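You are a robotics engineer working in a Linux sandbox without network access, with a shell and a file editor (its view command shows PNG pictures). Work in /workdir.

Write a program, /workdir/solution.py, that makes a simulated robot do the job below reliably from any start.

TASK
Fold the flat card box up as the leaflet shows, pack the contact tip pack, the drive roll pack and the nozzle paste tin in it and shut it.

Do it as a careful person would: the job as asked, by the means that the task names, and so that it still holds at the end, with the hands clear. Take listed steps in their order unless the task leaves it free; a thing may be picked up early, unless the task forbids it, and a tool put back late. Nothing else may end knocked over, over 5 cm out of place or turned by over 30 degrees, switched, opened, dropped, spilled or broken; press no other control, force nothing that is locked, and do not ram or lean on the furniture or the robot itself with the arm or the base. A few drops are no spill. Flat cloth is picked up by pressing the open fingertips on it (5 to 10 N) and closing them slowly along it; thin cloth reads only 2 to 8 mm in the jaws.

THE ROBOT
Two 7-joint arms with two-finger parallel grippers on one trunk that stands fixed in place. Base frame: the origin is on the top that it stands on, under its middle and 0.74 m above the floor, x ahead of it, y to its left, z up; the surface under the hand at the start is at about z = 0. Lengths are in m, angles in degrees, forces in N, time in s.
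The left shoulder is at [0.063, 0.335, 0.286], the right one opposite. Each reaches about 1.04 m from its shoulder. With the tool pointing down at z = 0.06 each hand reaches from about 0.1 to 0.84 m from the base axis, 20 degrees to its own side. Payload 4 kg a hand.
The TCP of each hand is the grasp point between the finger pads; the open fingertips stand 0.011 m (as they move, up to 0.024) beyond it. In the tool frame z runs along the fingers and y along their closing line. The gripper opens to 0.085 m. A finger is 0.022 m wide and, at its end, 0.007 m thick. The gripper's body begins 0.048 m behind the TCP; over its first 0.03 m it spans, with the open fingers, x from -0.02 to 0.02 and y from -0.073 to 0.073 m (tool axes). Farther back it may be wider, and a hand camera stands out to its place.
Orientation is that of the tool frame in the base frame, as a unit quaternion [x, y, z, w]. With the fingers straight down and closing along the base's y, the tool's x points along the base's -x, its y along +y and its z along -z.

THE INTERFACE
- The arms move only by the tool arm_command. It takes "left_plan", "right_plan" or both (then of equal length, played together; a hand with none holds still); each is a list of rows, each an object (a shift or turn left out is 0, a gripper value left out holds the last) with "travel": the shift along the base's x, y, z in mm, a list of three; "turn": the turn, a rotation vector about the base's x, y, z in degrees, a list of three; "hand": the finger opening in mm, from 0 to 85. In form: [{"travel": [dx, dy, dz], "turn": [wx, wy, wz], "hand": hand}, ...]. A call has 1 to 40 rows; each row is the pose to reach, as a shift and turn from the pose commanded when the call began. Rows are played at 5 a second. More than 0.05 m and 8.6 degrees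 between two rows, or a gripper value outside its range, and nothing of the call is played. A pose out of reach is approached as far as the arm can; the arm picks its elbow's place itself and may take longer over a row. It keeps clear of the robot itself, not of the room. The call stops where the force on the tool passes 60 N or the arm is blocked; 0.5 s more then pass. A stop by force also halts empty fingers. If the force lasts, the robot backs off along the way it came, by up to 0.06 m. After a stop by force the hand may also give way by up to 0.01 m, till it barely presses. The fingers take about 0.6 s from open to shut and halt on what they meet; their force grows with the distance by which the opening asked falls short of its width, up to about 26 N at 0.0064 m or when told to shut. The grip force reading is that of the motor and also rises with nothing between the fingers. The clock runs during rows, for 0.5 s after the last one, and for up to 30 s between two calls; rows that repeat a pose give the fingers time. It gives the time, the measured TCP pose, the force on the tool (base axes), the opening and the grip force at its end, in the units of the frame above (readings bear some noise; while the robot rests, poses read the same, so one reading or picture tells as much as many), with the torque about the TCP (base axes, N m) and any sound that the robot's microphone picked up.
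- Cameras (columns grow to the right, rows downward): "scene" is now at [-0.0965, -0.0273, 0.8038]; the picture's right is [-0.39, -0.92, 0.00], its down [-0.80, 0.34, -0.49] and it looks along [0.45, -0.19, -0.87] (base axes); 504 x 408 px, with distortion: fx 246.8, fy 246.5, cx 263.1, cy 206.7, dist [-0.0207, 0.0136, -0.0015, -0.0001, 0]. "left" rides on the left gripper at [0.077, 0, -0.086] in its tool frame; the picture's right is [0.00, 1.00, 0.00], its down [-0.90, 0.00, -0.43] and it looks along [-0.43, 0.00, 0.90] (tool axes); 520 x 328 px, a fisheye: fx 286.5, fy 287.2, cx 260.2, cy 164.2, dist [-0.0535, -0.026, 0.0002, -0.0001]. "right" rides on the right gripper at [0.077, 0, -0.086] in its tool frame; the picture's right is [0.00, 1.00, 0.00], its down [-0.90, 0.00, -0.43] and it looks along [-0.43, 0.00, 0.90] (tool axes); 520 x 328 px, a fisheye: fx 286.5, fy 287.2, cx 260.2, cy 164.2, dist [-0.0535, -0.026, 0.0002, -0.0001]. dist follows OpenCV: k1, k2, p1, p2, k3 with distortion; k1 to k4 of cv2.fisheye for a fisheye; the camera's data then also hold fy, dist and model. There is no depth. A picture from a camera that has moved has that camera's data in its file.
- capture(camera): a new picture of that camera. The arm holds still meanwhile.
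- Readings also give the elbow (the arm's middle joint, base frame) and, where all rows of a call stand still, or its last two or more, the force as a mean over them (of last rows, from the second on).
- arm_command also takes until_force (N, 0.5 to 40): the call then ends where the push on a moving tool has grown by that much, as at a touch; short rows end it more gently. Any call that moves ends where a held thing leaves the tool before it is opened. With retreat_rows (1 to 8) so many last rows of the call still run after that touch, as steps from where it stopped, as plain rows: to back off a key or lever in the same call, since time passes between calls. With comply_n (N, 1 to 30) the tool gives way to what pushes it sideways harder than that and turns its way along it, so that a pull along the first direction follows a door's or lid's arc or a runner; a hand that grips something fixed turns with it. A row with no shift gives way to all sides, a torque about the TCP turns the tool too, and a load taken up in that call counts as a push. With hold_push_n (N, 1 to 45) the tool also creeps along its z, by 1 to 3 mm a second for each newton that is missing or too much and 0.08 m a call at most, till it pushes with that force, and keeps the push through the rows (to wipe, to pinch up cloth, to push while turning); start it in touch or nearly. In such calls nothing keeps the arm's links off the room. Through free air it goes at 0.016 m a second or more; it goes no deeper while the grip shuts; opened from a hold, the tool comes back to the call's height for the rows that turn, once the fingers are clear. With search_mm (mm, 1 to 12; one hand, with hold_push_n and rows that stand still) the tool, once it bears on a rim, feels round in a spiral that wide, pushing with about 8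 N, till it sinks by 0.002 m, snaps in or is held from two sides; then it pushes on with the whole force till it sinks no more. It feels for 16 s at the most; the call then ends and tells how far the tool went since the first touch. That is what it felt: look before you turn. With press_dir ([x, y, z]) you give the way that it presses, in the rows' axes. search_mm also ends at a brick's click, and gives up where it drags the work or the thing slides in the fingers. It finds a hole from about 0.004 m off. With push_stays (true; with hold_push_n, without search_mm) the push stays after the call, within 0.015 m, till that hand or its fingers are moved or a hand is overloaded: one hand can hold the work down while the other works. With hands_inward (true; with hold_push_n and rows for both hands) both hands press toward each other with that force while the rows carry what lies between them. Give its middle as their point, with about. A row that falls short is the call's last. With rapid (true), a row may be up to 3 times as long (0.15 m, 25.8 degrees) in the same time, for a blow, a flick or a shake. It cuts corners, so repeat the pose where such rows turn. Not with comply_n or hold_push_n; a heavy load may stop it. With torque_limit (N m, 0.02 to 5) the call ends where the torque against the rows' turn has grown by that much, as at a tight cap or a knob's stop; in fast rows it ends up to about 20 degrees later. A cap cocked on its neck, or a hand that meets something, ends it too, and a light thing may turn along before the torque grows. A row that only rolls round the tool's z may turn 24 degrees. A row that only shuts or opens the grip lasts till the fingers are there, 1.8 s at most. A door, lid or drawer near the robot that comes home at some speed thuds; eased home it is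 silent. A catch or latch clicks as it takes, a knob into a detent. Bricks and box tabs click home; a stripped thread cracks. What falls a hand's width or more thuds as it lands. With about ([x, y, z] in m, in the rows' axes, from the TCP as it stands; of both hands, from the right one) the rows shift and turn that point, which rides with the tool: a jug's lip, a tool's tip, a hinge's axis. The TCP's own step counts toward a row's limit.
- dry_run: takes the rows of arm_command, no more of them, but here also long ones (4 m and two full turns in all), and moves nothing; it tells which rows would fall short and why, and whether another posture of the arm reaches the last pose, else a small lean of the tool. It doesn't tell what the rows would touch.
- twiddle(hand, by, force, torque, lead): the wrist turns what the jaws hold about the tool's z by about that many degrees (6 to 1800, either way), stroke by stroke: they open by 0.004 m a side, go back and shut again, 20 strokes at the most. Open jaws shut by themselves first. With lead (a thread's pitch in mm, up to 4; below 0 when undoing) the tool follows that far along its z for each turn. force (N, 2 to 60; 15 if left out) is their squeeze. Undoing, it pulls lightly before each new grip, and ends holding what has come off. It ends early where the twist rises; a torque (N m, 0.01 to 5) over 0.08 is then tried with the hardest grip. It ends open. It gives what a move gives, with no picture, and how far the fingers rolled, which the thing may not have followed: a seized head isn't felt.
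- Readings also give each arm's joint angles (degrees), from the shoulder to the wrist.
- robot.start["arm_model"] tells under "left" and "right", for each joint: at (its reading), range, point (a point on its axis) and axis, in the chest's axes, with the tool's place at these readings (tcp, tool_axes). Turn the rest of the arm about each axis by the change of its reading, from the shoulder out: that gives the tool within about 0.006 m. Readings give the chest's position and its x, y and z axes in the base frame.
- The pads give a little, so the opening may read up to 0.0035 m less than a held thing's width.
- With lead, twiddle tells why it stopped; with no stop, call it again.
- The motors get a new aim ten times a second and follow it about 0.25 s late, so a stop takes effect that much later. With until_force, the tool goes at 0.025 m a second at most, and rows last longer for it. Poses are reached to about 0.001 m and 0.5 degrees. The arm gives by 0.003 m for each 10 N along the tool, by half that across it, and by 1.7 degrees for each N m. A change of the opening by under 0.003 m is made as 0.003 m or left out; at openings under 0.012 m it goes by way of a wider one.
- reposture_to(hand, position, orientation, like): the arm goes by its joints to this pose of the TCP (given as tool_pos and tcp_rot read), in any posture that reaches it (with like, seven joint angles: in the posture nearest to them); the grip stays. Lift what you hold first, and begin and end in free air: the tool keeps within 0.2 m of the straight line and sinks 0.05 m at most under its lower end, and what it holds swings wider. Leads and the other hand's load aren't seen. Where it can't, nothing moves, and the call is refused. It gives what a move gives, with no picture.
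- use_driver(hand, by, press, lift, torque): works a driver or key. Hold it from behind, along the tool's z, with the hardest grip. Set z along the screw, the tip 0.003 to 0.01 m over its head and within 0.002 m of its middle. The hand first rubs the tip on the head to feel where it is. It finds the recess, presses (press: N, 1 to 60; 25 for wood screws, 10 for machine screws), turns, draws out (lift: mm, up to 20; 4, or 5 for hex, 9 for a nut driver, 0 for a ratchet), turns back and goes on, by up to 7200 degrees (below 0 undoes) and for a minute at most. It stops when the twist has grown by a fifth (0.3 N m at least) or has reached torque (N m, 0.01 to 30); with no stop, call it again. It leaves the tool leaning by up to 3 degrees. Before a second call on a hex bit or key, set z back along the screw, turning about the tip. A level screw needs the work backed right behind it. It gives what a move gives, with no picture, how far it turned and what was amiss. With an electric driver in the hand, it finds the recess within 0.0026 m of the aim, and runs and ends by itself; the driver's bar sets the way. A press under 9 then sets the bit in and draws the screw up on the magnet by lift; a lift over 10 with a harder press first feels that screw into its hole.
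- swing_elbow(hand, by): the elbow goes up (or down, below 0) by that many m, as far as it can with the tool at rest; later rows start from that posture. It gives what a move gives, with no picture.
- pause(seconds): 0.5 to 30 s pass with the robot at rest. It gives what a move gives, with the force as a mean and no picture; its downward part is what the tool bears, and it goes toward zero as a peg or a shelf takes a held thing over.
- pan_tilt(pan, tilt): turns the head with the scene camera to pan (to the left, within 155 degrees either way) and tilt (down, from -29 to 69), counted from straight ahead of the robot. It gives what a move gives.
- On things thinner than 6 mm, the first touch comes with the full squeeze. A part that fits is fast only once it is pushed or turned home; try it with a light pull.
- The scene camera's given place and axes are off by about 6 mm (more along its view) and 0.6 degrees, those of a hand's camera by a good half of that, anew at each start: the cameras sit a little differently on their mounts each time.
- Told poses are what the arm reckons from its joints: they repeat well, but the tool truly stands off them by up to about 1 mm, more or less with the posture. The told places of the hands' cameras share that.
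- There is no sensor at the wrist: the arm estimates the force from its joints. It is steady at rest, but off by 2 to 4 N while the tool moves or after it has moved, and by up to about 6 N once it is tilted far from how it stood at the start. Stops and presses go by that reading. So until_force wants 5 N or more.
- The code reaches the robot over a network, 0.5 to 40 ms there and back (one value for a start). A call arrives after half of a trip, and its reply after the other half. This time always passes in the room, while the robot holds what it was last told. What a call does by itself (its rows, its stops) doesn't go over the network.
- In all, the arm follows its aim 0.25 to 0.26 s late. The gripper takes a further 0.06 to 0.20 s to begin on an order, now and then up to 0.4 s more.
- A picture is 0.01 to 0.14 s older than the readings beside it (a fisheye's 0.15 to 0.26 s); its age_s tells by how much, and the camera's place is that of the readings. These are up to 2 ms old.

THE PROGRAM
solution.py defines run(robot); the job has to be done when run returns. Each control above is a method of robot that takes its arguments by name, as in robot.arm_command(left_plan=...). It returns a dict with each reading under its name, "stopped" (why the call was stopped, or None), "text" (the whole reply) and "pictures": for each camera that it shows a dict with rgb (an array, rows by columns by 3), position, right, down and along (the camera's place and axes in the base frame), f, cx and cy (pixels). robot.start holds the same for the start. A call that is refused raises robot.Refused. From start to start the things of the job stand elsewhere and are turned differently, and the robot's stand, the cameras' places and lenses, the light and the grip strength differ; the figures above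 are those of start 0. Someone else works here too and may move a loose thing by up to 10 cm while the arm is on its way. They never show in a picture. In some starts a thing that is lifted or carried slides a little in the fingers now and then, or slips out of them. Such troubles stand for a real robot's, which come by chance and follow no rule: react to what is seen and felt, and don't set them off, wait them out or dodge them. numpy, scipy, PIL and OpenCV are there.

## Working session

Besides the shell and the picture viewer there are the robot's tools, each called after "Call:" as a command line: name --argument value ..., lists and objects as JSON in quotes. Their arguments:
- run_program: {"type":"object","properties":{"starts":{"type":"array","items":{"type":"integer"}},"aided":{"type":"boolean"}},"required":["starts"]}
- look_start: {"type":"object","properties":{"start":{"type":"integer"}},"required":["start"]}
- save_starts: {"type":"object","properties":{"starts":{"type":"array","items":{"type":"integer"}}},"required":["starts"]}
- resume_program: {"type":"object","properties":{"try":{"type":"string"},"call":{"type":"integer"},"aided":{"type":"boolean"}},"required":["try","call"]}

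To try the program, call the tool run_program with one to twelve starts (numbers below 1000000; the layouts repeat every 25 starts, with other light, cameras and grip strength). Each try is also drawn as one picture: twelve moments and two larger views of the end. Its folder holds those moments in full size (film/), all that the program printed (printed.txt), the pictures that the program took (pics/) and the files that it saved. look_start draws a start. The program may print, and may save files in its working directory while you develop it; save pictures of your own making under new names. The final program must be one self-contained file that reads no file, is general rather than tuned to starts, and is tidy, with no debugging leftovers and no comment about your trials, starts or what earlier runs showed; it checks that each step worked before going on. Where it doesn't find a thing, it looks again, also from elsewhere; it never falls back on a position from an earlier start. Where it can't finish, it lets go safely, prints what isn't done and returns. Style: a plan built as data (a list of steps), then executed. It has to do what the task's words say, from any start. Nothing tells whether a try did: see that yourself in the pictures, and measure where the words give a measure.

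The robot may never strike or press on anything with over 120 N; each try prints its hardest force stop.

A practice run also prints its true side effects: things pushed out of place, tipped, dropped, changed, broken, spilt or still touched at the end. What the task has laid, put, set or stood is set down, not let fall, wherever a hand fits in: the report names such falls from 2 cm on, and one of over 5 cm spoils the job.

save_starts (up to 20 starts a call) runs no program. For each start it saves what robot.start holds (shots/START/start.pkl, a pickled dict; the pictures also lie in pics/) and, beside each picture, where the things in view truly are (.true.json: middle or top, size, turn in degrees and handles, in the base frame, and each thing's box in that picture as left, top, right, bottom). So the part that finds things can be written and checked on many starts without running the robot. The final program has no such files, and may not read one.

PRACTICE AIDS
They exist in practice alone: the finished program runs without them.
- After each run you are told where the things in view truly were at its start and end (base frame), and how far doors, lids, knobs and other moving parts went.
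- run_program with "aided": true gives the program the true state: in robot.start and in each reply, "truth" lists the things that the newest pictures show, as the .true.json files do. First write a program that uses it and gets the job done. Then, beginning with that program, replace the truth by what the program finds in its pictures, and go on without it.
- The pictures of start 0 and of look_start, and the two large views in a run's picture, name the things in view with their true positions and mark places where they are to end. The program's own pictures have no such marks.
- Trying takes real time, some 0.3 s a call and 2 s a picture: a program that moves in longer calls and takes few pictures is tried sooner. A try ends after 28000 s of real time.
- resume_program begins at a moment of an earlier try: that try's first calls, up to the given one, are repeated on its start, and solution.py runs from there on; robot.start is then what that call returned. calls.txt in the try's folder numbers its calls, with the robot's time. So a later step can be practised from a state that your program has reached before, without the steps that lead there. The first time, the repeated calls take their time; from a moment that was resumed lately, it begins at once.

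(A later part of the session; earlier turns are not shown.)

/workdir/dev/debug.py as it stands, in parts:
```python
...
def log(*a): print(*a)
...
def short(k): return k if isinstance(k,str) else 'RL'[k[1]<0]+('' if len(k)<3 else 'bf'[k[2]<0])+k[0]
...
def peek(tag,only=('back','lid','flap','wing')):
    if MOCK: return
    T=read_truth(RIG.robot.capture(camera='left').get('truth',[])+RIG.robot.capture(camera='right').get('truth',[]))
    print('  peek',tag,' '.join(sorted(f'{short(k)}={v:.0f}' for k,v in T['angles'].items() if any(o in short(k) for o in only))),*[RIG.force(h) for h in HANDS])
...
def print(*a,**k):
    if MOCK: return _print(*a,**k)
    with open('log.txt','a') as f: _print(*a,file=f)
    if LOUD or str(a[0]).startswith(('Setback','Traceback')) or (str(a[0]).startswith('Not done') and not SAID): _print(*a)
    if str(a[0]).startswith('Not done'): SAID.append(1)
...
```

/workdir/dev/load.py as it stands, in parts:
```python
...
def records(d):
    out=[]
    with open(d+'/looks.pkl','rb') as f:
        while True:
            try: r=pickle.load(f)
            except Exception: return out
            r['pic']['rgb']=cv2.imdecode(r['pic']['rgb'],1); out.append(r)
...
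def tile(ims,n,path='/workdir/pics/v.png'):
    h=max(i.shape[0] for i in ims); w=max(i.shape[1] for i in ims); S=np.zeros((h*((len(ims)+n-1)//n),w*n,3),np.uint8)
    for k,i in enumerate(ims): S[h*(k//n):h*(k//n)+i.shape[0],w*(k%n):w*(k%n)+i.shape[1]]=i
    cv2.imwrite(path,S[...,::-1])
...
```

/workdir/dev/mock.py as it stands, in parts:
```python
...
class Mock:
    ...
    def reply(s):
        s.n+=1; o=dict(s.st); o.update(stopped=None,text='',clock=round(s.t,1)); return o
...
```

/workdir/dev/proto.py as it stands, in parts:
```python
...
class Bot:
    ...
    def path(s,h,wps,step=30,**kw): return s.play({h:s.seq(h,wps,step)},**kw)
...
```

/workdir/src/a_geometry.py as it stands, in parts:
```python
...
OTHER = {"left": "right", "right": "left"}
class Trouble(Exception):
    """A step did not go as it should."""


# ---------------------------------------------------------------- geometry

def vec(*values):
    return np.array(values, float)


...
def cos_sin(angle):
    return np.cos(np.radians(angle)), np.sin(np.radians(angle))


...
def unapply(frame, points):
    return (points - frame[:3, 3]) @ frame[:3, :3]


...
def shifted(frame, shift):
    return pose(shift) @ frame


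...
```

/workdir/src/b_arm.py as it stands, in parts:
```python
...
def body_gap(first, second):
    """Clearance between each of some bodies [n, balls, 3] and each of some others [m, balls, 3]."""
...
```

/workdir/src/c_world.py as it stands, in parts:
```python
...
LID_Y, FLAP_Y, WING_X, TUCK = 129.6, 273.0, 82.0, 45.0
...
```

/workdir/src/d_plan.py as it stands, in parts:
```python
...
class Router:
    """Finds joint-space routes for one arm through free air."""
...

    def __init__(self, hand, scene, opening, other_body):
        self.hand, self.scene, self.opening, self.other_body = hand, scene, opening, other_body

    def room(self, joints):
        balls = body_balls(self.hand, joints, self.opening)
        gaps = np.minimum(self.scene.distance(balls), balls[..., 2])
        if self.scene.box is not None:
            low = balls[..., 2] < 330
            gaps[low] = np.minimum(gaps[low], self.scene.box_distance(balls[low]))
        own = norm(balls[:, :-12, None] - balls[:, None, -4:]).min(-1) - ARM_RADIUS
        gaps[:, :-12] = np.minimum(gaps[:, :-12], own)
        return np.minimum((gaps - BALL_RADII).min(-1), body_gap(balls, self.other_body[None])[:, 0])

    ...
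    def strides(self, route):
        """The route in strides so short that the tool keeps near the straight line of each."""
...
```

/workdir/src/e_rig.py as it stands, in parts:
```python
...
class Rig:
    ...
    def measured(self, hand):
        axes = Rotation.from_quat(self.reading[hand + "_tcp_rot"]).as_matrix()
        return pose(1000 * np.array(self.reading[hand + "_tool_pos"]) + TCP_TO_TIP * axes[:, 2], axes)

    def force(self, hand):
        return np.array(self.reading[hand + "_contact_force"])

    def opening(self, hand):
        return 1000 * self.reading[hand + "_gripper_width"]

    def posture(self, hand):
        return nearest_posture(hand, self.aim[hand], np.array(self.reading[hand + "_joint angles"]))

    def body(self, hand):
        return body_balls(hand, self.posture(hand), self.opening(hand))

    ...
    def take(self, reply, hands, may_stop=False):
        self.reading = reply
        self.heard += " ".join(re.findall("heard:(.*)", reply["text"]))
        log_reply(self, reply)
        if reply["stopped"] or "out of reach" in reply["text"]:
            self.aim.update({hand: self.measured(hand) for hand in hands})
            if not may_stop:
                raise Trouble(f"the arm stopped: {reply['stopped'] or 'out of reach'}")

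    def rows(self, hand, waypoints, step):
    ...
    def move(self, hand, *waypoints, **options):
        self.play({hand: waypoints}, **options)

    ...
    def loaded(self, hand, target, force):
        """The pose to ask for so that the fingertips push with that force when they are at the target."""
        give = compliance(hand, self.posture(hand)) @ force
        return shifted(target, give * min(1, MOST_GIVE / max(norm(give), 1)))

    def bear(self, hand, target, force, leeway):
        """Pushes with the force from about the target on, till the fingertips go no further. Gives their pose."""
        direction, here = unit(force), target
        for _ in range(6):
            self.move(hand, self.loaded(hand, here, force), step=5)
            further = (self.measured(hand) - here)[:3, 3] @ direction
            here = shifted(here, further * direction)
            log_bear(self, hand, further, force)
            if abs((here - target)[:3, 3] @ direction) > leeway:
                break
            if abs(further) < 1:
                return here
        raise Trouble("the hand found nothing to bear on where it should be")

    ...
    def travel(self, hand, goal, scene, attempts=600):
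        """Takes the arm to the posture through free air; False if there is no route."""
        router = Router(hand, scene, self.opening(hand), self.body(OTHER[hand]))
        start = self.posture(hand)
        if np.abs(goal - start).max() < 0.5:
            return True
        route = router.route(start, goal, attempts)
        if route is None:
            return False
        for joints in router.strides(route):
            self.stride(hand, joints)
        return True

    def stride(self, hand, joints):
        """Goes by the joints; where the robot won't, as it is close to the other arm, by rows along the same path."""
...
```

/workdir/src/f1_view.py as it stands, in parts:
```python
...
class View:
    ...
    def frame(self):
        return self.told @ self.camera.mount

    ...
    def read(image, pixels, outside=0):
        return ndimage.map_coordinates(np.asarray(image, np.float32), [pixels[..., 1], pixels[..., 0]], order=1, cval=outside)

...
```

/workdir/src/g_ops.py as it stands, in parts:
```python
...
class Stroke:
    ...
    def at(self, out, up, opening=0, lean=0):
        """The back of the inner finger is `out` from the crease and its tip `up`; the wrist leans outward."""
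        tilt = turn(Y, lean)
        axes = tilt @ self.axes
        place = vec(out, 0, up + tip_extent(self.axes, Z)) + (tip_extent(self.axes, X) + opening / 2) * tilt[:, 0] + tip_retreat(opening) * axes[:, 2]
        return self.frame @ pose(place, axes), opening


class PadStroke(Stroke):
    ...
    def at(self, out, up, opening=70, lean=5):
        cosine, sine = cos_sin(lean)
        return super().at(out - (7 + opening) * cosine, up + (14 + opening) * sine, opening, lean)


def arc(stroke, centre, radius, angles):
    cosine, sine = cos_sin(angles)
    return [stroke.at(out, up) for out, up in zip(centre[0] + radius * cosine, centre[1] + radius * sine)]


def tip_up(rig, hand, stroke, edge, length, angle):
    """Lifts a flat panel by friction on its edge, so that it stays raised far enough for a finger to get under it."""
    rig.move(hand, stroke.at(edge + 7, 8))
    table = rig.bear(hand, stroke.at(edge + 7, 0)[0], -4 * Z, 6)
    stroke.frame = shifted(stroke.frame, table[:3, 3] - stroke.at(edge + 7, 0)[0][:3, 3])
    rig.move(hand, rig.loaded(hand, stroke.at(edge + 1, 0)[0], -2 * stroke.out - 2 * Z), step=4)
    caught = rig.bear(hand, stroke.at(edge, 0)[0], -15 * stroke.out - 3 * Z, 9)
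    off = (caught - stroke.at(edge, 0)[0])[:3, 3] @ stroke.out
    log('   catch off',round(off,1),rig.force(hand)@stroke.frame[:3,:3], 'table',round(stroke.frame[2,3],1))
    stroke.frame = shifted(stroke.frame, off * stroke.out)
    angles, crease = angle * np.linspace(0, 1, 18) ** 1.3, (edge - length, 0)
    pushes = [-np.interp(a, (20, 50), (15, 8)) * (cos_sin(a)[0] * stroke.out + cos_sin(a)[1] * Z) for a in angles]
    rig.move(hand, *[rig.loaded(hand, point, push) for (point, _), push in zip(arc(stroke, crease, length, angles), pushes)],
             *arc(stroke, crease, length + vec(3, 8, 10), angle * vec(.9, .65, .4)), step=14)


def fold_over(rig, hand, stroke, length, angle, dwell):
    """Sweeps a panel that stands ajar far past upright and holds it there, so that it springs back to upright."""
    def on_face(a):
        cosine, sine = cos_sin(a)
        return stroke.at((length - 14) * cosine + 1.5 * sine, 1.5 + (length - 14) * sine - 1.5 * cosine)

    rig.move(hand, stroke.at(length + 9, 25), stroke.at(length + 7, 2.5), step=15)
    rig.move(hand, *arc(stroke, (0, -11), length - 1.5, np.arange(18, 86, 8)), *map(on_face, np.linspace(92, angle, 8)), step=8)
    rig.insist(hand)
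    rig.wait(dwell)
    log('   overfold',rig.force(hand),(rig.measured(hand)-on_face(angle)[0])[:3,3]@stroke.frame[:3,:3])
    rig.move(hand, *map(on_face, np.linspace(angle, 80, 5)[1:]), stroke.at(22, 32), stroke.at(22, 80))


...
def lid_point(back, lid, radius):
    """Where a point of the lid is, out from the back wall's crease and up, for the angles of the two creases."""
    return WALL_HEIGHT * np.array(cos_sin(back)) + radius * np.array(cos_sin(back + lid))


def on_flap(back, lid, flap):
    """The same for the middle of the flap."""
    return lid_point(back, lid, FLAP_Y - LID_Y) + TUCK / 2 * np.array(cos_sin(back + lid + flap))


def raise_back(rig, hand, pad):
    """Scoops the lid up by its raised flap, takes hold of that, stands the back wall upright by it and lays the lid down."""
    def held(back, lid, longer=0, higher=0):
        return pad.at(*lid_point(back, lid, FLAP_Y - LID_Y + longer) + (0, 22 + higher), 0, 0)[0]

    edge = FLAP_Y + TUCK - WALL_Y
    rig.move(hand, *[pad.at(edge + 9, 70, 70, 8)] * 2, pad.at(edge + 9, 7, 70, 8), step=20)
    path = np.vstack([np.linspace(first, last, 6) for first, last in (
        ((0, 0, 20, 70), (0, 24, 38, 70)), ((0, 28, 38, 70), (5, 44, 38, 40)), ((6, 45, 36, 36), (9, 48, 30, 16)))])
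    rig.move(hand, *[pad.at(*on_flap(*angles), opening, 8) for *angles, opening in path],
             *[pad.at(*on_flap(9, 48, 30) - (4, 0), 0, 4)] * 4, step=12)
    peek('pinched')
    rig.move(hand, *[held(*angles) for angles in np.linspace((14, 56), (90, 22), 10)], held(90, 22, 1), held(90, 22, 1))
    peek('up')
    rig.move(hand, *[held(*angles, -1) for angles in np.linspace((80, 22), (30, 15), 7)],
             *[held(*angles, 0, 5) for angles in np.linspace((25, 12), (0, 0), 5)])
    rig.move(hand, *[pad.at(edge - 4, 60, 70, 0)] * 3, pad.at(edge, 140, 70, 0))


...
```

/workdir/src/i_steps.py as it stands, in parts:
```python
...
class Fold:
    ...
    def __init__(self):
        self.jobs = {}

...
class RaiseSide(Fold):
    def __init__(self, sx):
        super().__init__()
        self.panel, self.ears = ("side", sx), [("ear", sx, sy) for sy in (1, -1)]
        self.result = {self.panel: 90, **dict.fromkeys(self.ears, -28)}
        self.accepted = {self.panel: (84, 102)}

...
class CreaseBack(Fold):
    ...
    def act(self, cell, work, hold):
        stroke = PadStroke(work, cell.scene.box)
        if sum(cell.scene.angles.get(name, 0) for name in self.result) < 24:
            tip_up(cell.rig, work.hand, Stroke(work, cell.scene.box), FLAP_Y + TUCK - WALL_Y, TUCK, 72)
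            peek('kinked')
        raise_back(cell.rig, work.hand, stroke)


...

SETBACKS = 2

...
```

```bash
cd /workdir && python - <<'E'
def sub(p,*pairs):
    s=open(p).read()
    for a,b in pairs:
        assert a in s,(p,a); s=s.replace(a,b)
    open(p,'w').write(s)
sub('src/a_geometry.py',('''    """A step did not go as it should."""
''','''    """A step did not go as it should."""


class OutOfReach(Trouble):
    """The robot would not go all the way."""
'''))
sub('src/e_rig.py',
('''            if not may_stop:
                raise Trouble(f"the arm stopped: {reply['stopped'] or 'out of reach'}")
''','''            if not reply["stopped"]:
                raise OutOfReach("a pose was out of reach")
            if not may_stop:
                raise Trouble(f"the arm {reply['stopped']}")
'''),
('''        router = Router(hand, scene, self.opening(hand), self.body(OTHER[hand]))
        start = self.posture(hand)
        if np.abs(goal - start).max() < 0.5:
            return True
        route = router.route(start, goal, attempts)
        if route is None:
            return False
        for joints in router.strides(route):
            self.stride(hand, joints)
        return True
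''','''        if np.abs(goal - self.posture(hand)).max() < 0.5:
            return True
        for caution in (15, 40, 65):
            router = Router(hand, scene, self.opening(hand), self.body(OTHER[hand]), caution)
            route = router.route(self.posture(hand), goal, attempts)
            if route is None:
                break
            with suppress(OutOfReach):
                for joints in router.strides(route):
                    self.stride(hand, joints)
                return True
        return False
'''),
('''    def bear(self''','''    def lag(self, hand, direction):
        """How far the fingertips stand off their aim in that direction, which shows that they bear on something."""
        return (self.measured(hand) - self.aim[hand])[:3, 3] @ direction

    def bear(self'''))
sub('src/d_plan.py',
('''    def __init__(self, hand, scene, opening, other_body):
        self.hand, self.scene, self.opening, self.other_body = hand, scene, opening, other_body
''','''    def __init__(self, hand, scene, opening, other_body, caution):
        self.hand, self.scene, self.opening, self.other_body, self.caution = hand, scene, opening, other_body, caution
'''),
("body_gap(balls, self.other_body[None])[:, 0])","body_gap(balls, self.other_body[None])[:, 0] - self.caution)"))
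s=open('src/g_ops.py').read()
a=s.index('def tip_up'); b=s.index('def fold_over')
s=s[:a]+'''def tip_up(rig, hand, stroke, edge, length, angle):
    """Lifts a flat panel by friction on its edge, so that it stays raised far enough for a finger to get under it."""
    rig.move(hand, stroke.at(edge + 7, 8))
    table = rig.bear(hand, stroke.at(edge + 7, 0)[0], -4 * Z, 6)
    stroke.frame = shifted(stroke.frame, table[:3, 3] - stroke.at(edge + 7, 0)[0][:3, 3])
    rig.move(hand, rig.loaded(hand, stroke.at(edge + 1, 0)[0], -2 * stroke.out - 2 * Z), step=4)
    caught = rig.bear(hand, stroke.at(edge, 0)[0], -15 * stroke.out - 3 * Z, 9)
    off = (caught - stroke.at(edge, 0)[0])[:3, 3] @ stroke.out
    log('   catch off',round(off,1),rig.force(hand)@stroke.frame[:3,:3], 'table',round(stroke.frame[2,3],1))
    angles, crease = angle * np.linspace(0, 1, 18) ** 1.3, (edge - length + min(off, -1.5), 0)
    radials = [cosine * stroke.out + sine * Z for cosine, sine in zip(*cos_sin(angles))]
    rig.move(hand, *[rig.loaded(hand, point, -np.interp(a, (20, 55), (15, 10)) * radial)
                     for (point, _), a, radial in zip(arc(stroke, crease, length, angles), angles, radials)], step=14)
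    lag = rig.lag(hand, radials[-1])
    log('   top lag',round(lag,1),round(rig.force(hand)@radials[-1],1))
    rig.move(hand, *arc(stroke, crease, length + vec(3, 8, 10), angle * vec(.9, .65, .4)), step=14)
    if lag < 0:
        raise Trouble("the finger slipped off the card's edge")
    stroke.frame = shifted(stroke.frame, min(off, -1.5) * stroke.out)


'''+s[b:]
open('src/g_ops.py','w').write(s)
sub('src/g_ops.py',
('''def on_flap(back, lid, flap):
    """The same for the middle of the flap."""
    return lid_point(back, lid, FLAP_Y - LID_Y) + TUCK / 2 * np.array(cos_sin(back + lid + flap))
''','''def under_flap(back, lid, flap):
    """The same for a fingertip whose pad bears on the flap's edge."""
    return np.maximum(lid_point(back, lid, FLAP_Y - LID_Y) + TUCK * np.array(cos_sin(back + lid + flap)) - (2, 21), 5)
'''),
("pad.at(edge + 9, 7, 70, 8), step=20)","pad.at(edge + 9, 5, 70, 8), step=20)"),
("""np.linspace(first, last, 6) for first, last in (
        ((0, 0, 20, 70), (0, 24, 38, 70)), ((0, 28, 38, 70), (5, 44, 38, 40)), ((6, 45, 36, 36), (9, 48, 30, 16)))])""",
"""np.linspace(first, last, 6) for first, last in (
        ((0, 0, 28, 70), (0, 8, 38, 70)), ((0, 12, 38, 70), (1, 32, 36, 70)), ((2, 35, 36, 62), (9, 48, 30, 16)))])"""),
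("pad.at(*on_flap(*angles), opening, 8)","pad.at(*under_flap(*angles), opening, 8)"),
("on_flap(9, 48, 30) - (4, 0)","under_flap(9, 48, 30) - (2, 0)"),
("    peek('pinched')\n",""),("    peek('up')\n",""))
sub('src/i_steps.py',("            peek('kinked')\n",""),("SETBACKS = 2","SETBACKS = 5"))
E
grep -n "top lag" -r src | head -2; sed -n 1,5p dev/t_survey.py >/dev/null; python - <<'E'
import sys; sys.path.insert(0,'/workdir/dev')
from load import *
R=records('runs/068_start3'); print(len(R))
from collections import Counter
print(Counter((r['kind'][0] if not isinstance(r['kind'],str) else r['kind'],r['cam']) for r in R))
sel=[r for r in R if r['cam']!='scene']
tile([cv2.resize(r['pic']['rgb'],None,fx=.5,fy=.5,interpolation=cv2.INTER_AREA) for r in sel[:48]],6)
E
```

```text
src/g_ops.py:110:    log('   top lag',round(lag,1),round(rig.force(hand)@radials[-1],1))
84
Counter({('box', 'left'): 39, ('box', 'right'): 37, ('survey', 'scene'): 5, ('item', 'right'): 3})
```

View /workdir/pics/v.png

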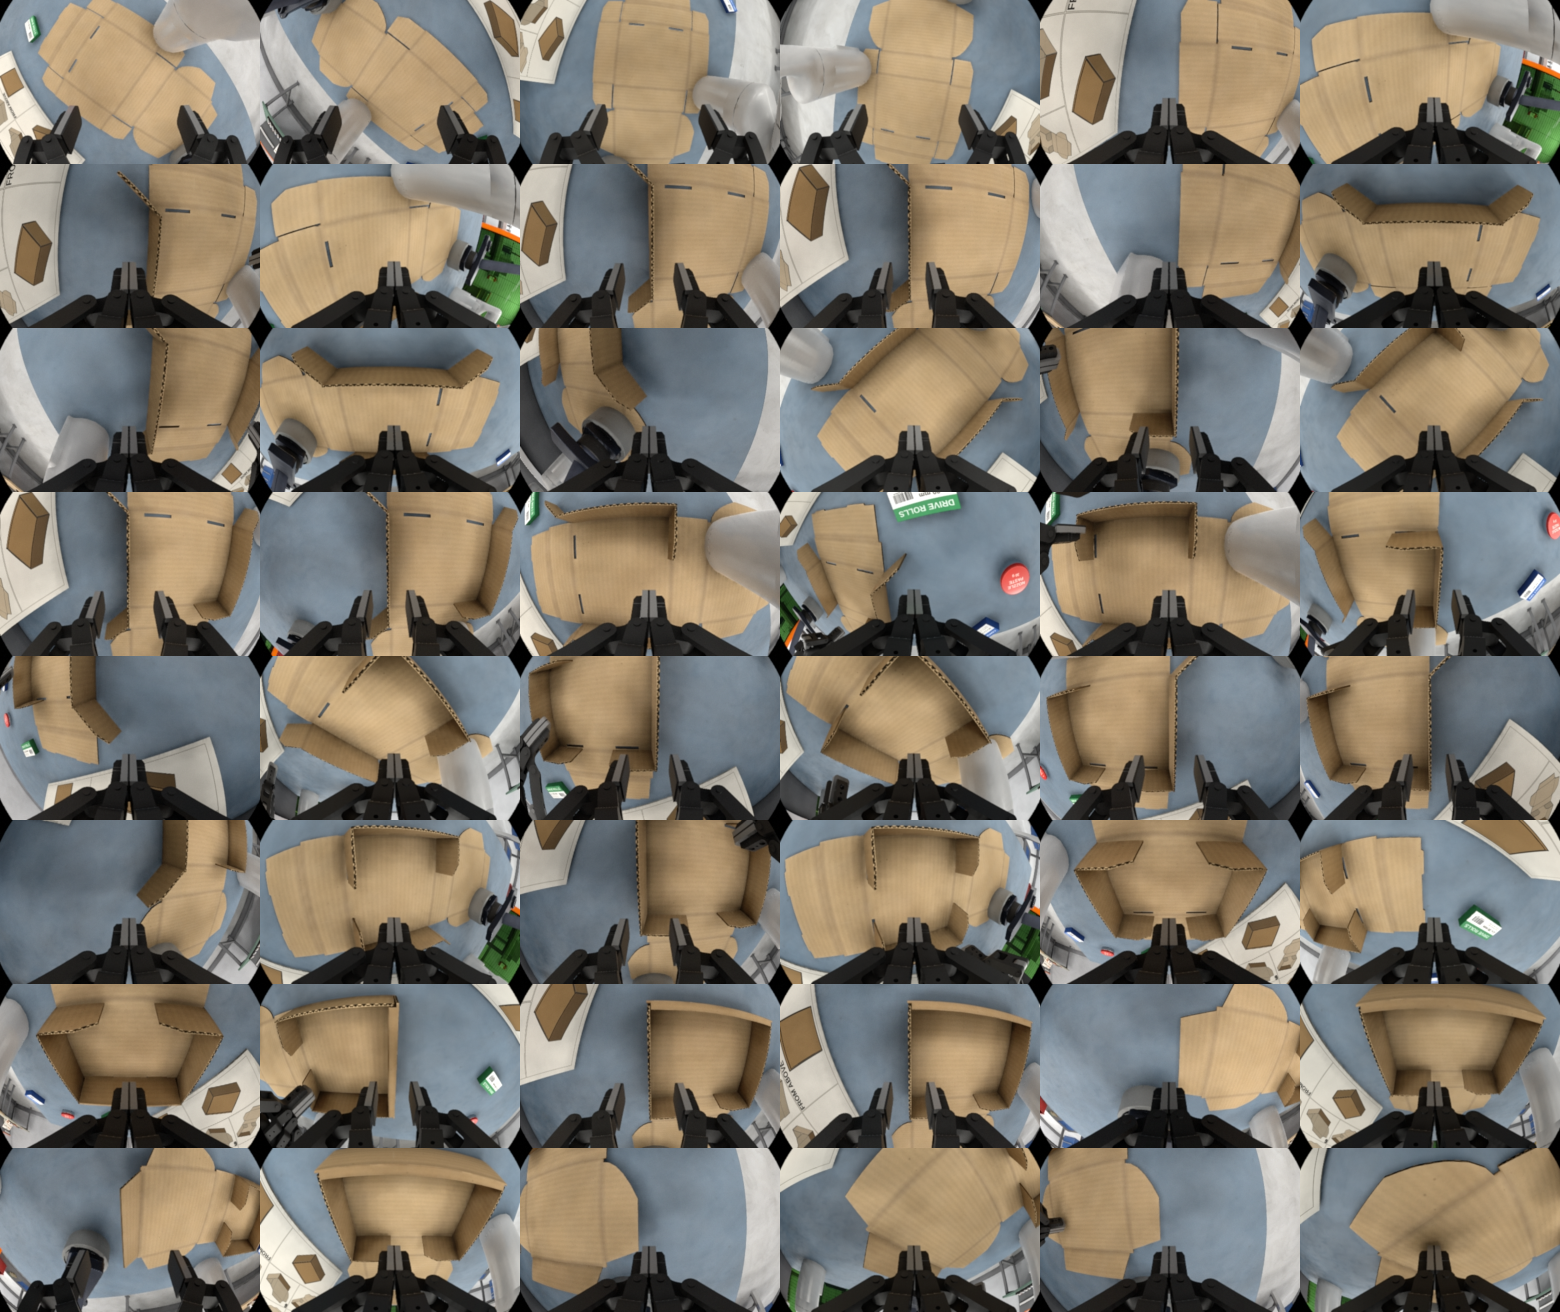

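```bash
cd /workdir
python - <<'E'
import sys; sys.path.insert(0,'/workdir/dev')
from load import *
R=records('runs/068_start3')
sel=[r for r in R if r['kind'][0]=='box' and r['kind'][2]]
for i,r in enumerate(sel): print(i,r['cam'],[short(k) for k in r['kind'][2]],end='; ')
tile([sel[i]['pic']['rgb'] for i in (8,14,16,18,19,20,21,22,23)],3)
E
```

```text
0 left ['Rside']; 1 right ['Rside']; 2 left ['Lside']; 3 right ['Lside']; 4 left ['Lbear']; 5 right ['Lbear']; 6 left ['Lfear']; 7 right ['Lfear']; 8 left ['Rfear']; 9 right ['Rfear']; 10 left ['Rbear']; 11 right ['Rbear']; 12 left ['front', 'top', 'inner']; 13 right ['front', 'top', 'inner']; 14 left ['flap']; 15 right ['flap']; 16 left ['Lwing']; 17 right ['Lwing']; 18 left ['flap']; 19 right ['flap']; 20 left ['Rwing']; 21 right ['Rwing']; 22 left ['back', 'lid']; 23 right ['back', 'lid']; 
```

View /workdir/pics/v.png

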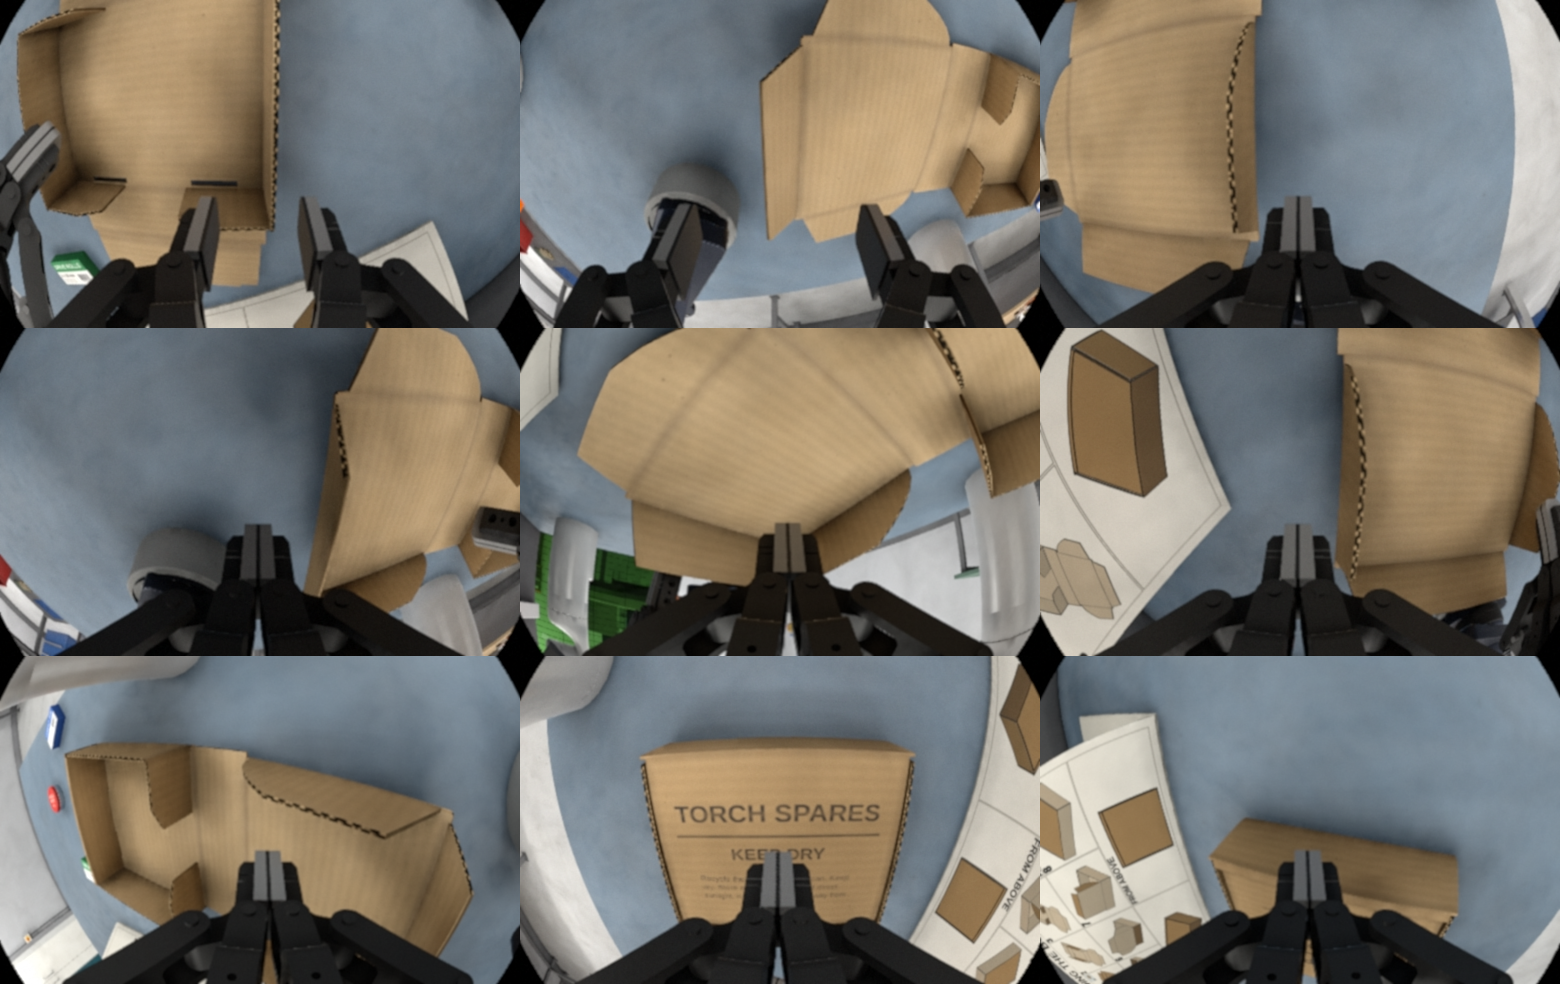

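```bash
cd /workdir && python - <<'E'
import sys; sys.path.insert(0,'/workdir/dev')
from load import *
for d in ('runs/068_start3','runs/068_start5'):
  for r in records(d):
    if r['doubts'] and 'tilt' in r['doubts'][-1][2] and r['doubts'][-1][2]['tilt']>0: n=r['n']
    elif 'n' not in dir() or r['n']!=n: continue
    print(r['n'],r['cam'],[(t['name'][14:],np.round(unapply(r['box'],1000*np.array(t['centre'])),0).tolist(),t.get('now',t.get('tilt'))) for t in r['truth'] if t['name'] in('flat card box','flat card box lid','flat card box back wall')])
E
```

```text
30 left [('', [0.0, 2.0, 21.0], 11), ('lid', [-1.0, 201.0, 1.0], 5.1), ('back wall', [-0.0, 103.0, 4.0], 5.9)]
30 right [('', [0.0, 2.0, 21.0], 11), ('lid', [-1.0, 201.0, 1.0], 5.1), ('back wall', [-0.0, 103.0, 4.0], 5.9)]
33 left [('', [0.0, 2.0, 20.0], 11), ('lid', [1.0, 202.0, 1.0], 4.4), ('back wall', [-0.0, 103.0, 3.0], 6.7)]
33 right [('', [0.0, 2.0, 20.0], 11), ('lid', [1.0, 202.0, 1.0], 4.4), ('back wall', [-0.0, 103.0, 3.0], 6.7)]
36 left [('', [0.0, 2.0, 21.0], 11), ('lid', [1.0, 202.0, 1.0], 5.1), ('back wall', [0.0, 104.0, 4.0], 6.2)]
36 right [('', [0.0, 2.0, 21.0], 11), ('lid', [1.0, 202.0, 1.0], 5.1), ('back wall', [0.0, 104.0, 4.0], 6.2)]
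34 left [('', [1.0, 2.0, 19.0], 10), ('lid', [-1.0, 202.0, 1.0], 4.3), ('back wall', [-0.0, 105.0, 3.0], 6.1)]
34 right [('', [1.0, 2.0, 19.0], 10), ('lid', [-1.0, 202.0, 1.0], 4.3), ('back wall', [-0.0, 105.0, 3.0], 6.1)]
37 left [('', [-0.0, 2.0, 20.0], 11), ('back wall', [-1.0, 104.0, 3.0], 6.9), ('lid', [0.0, 202.0, 1.0], 4.2)]
37 right [('', [-0.0, 2.0, 20.0], 11), ('back wall', [-1.0, 104.0, 3.0], 6.9), ('lid', [0.0, 202.0, 1.0], 4.2)]
42 left [('', [-1.0, 3.0, 22.0], 12), ('lid', [-2.0, 202.0, 1.0], 4.5), ('back wall', [-1.0, 104.0, 4.0], 7.9)]
42 right [('', [-1.0, 3.0, 22.0], 12), ('lid', [-2.0, 202.0, 1.0], 4.5), ('back wall', [-1.0, 104.0, 4.0], 7.9)]
```

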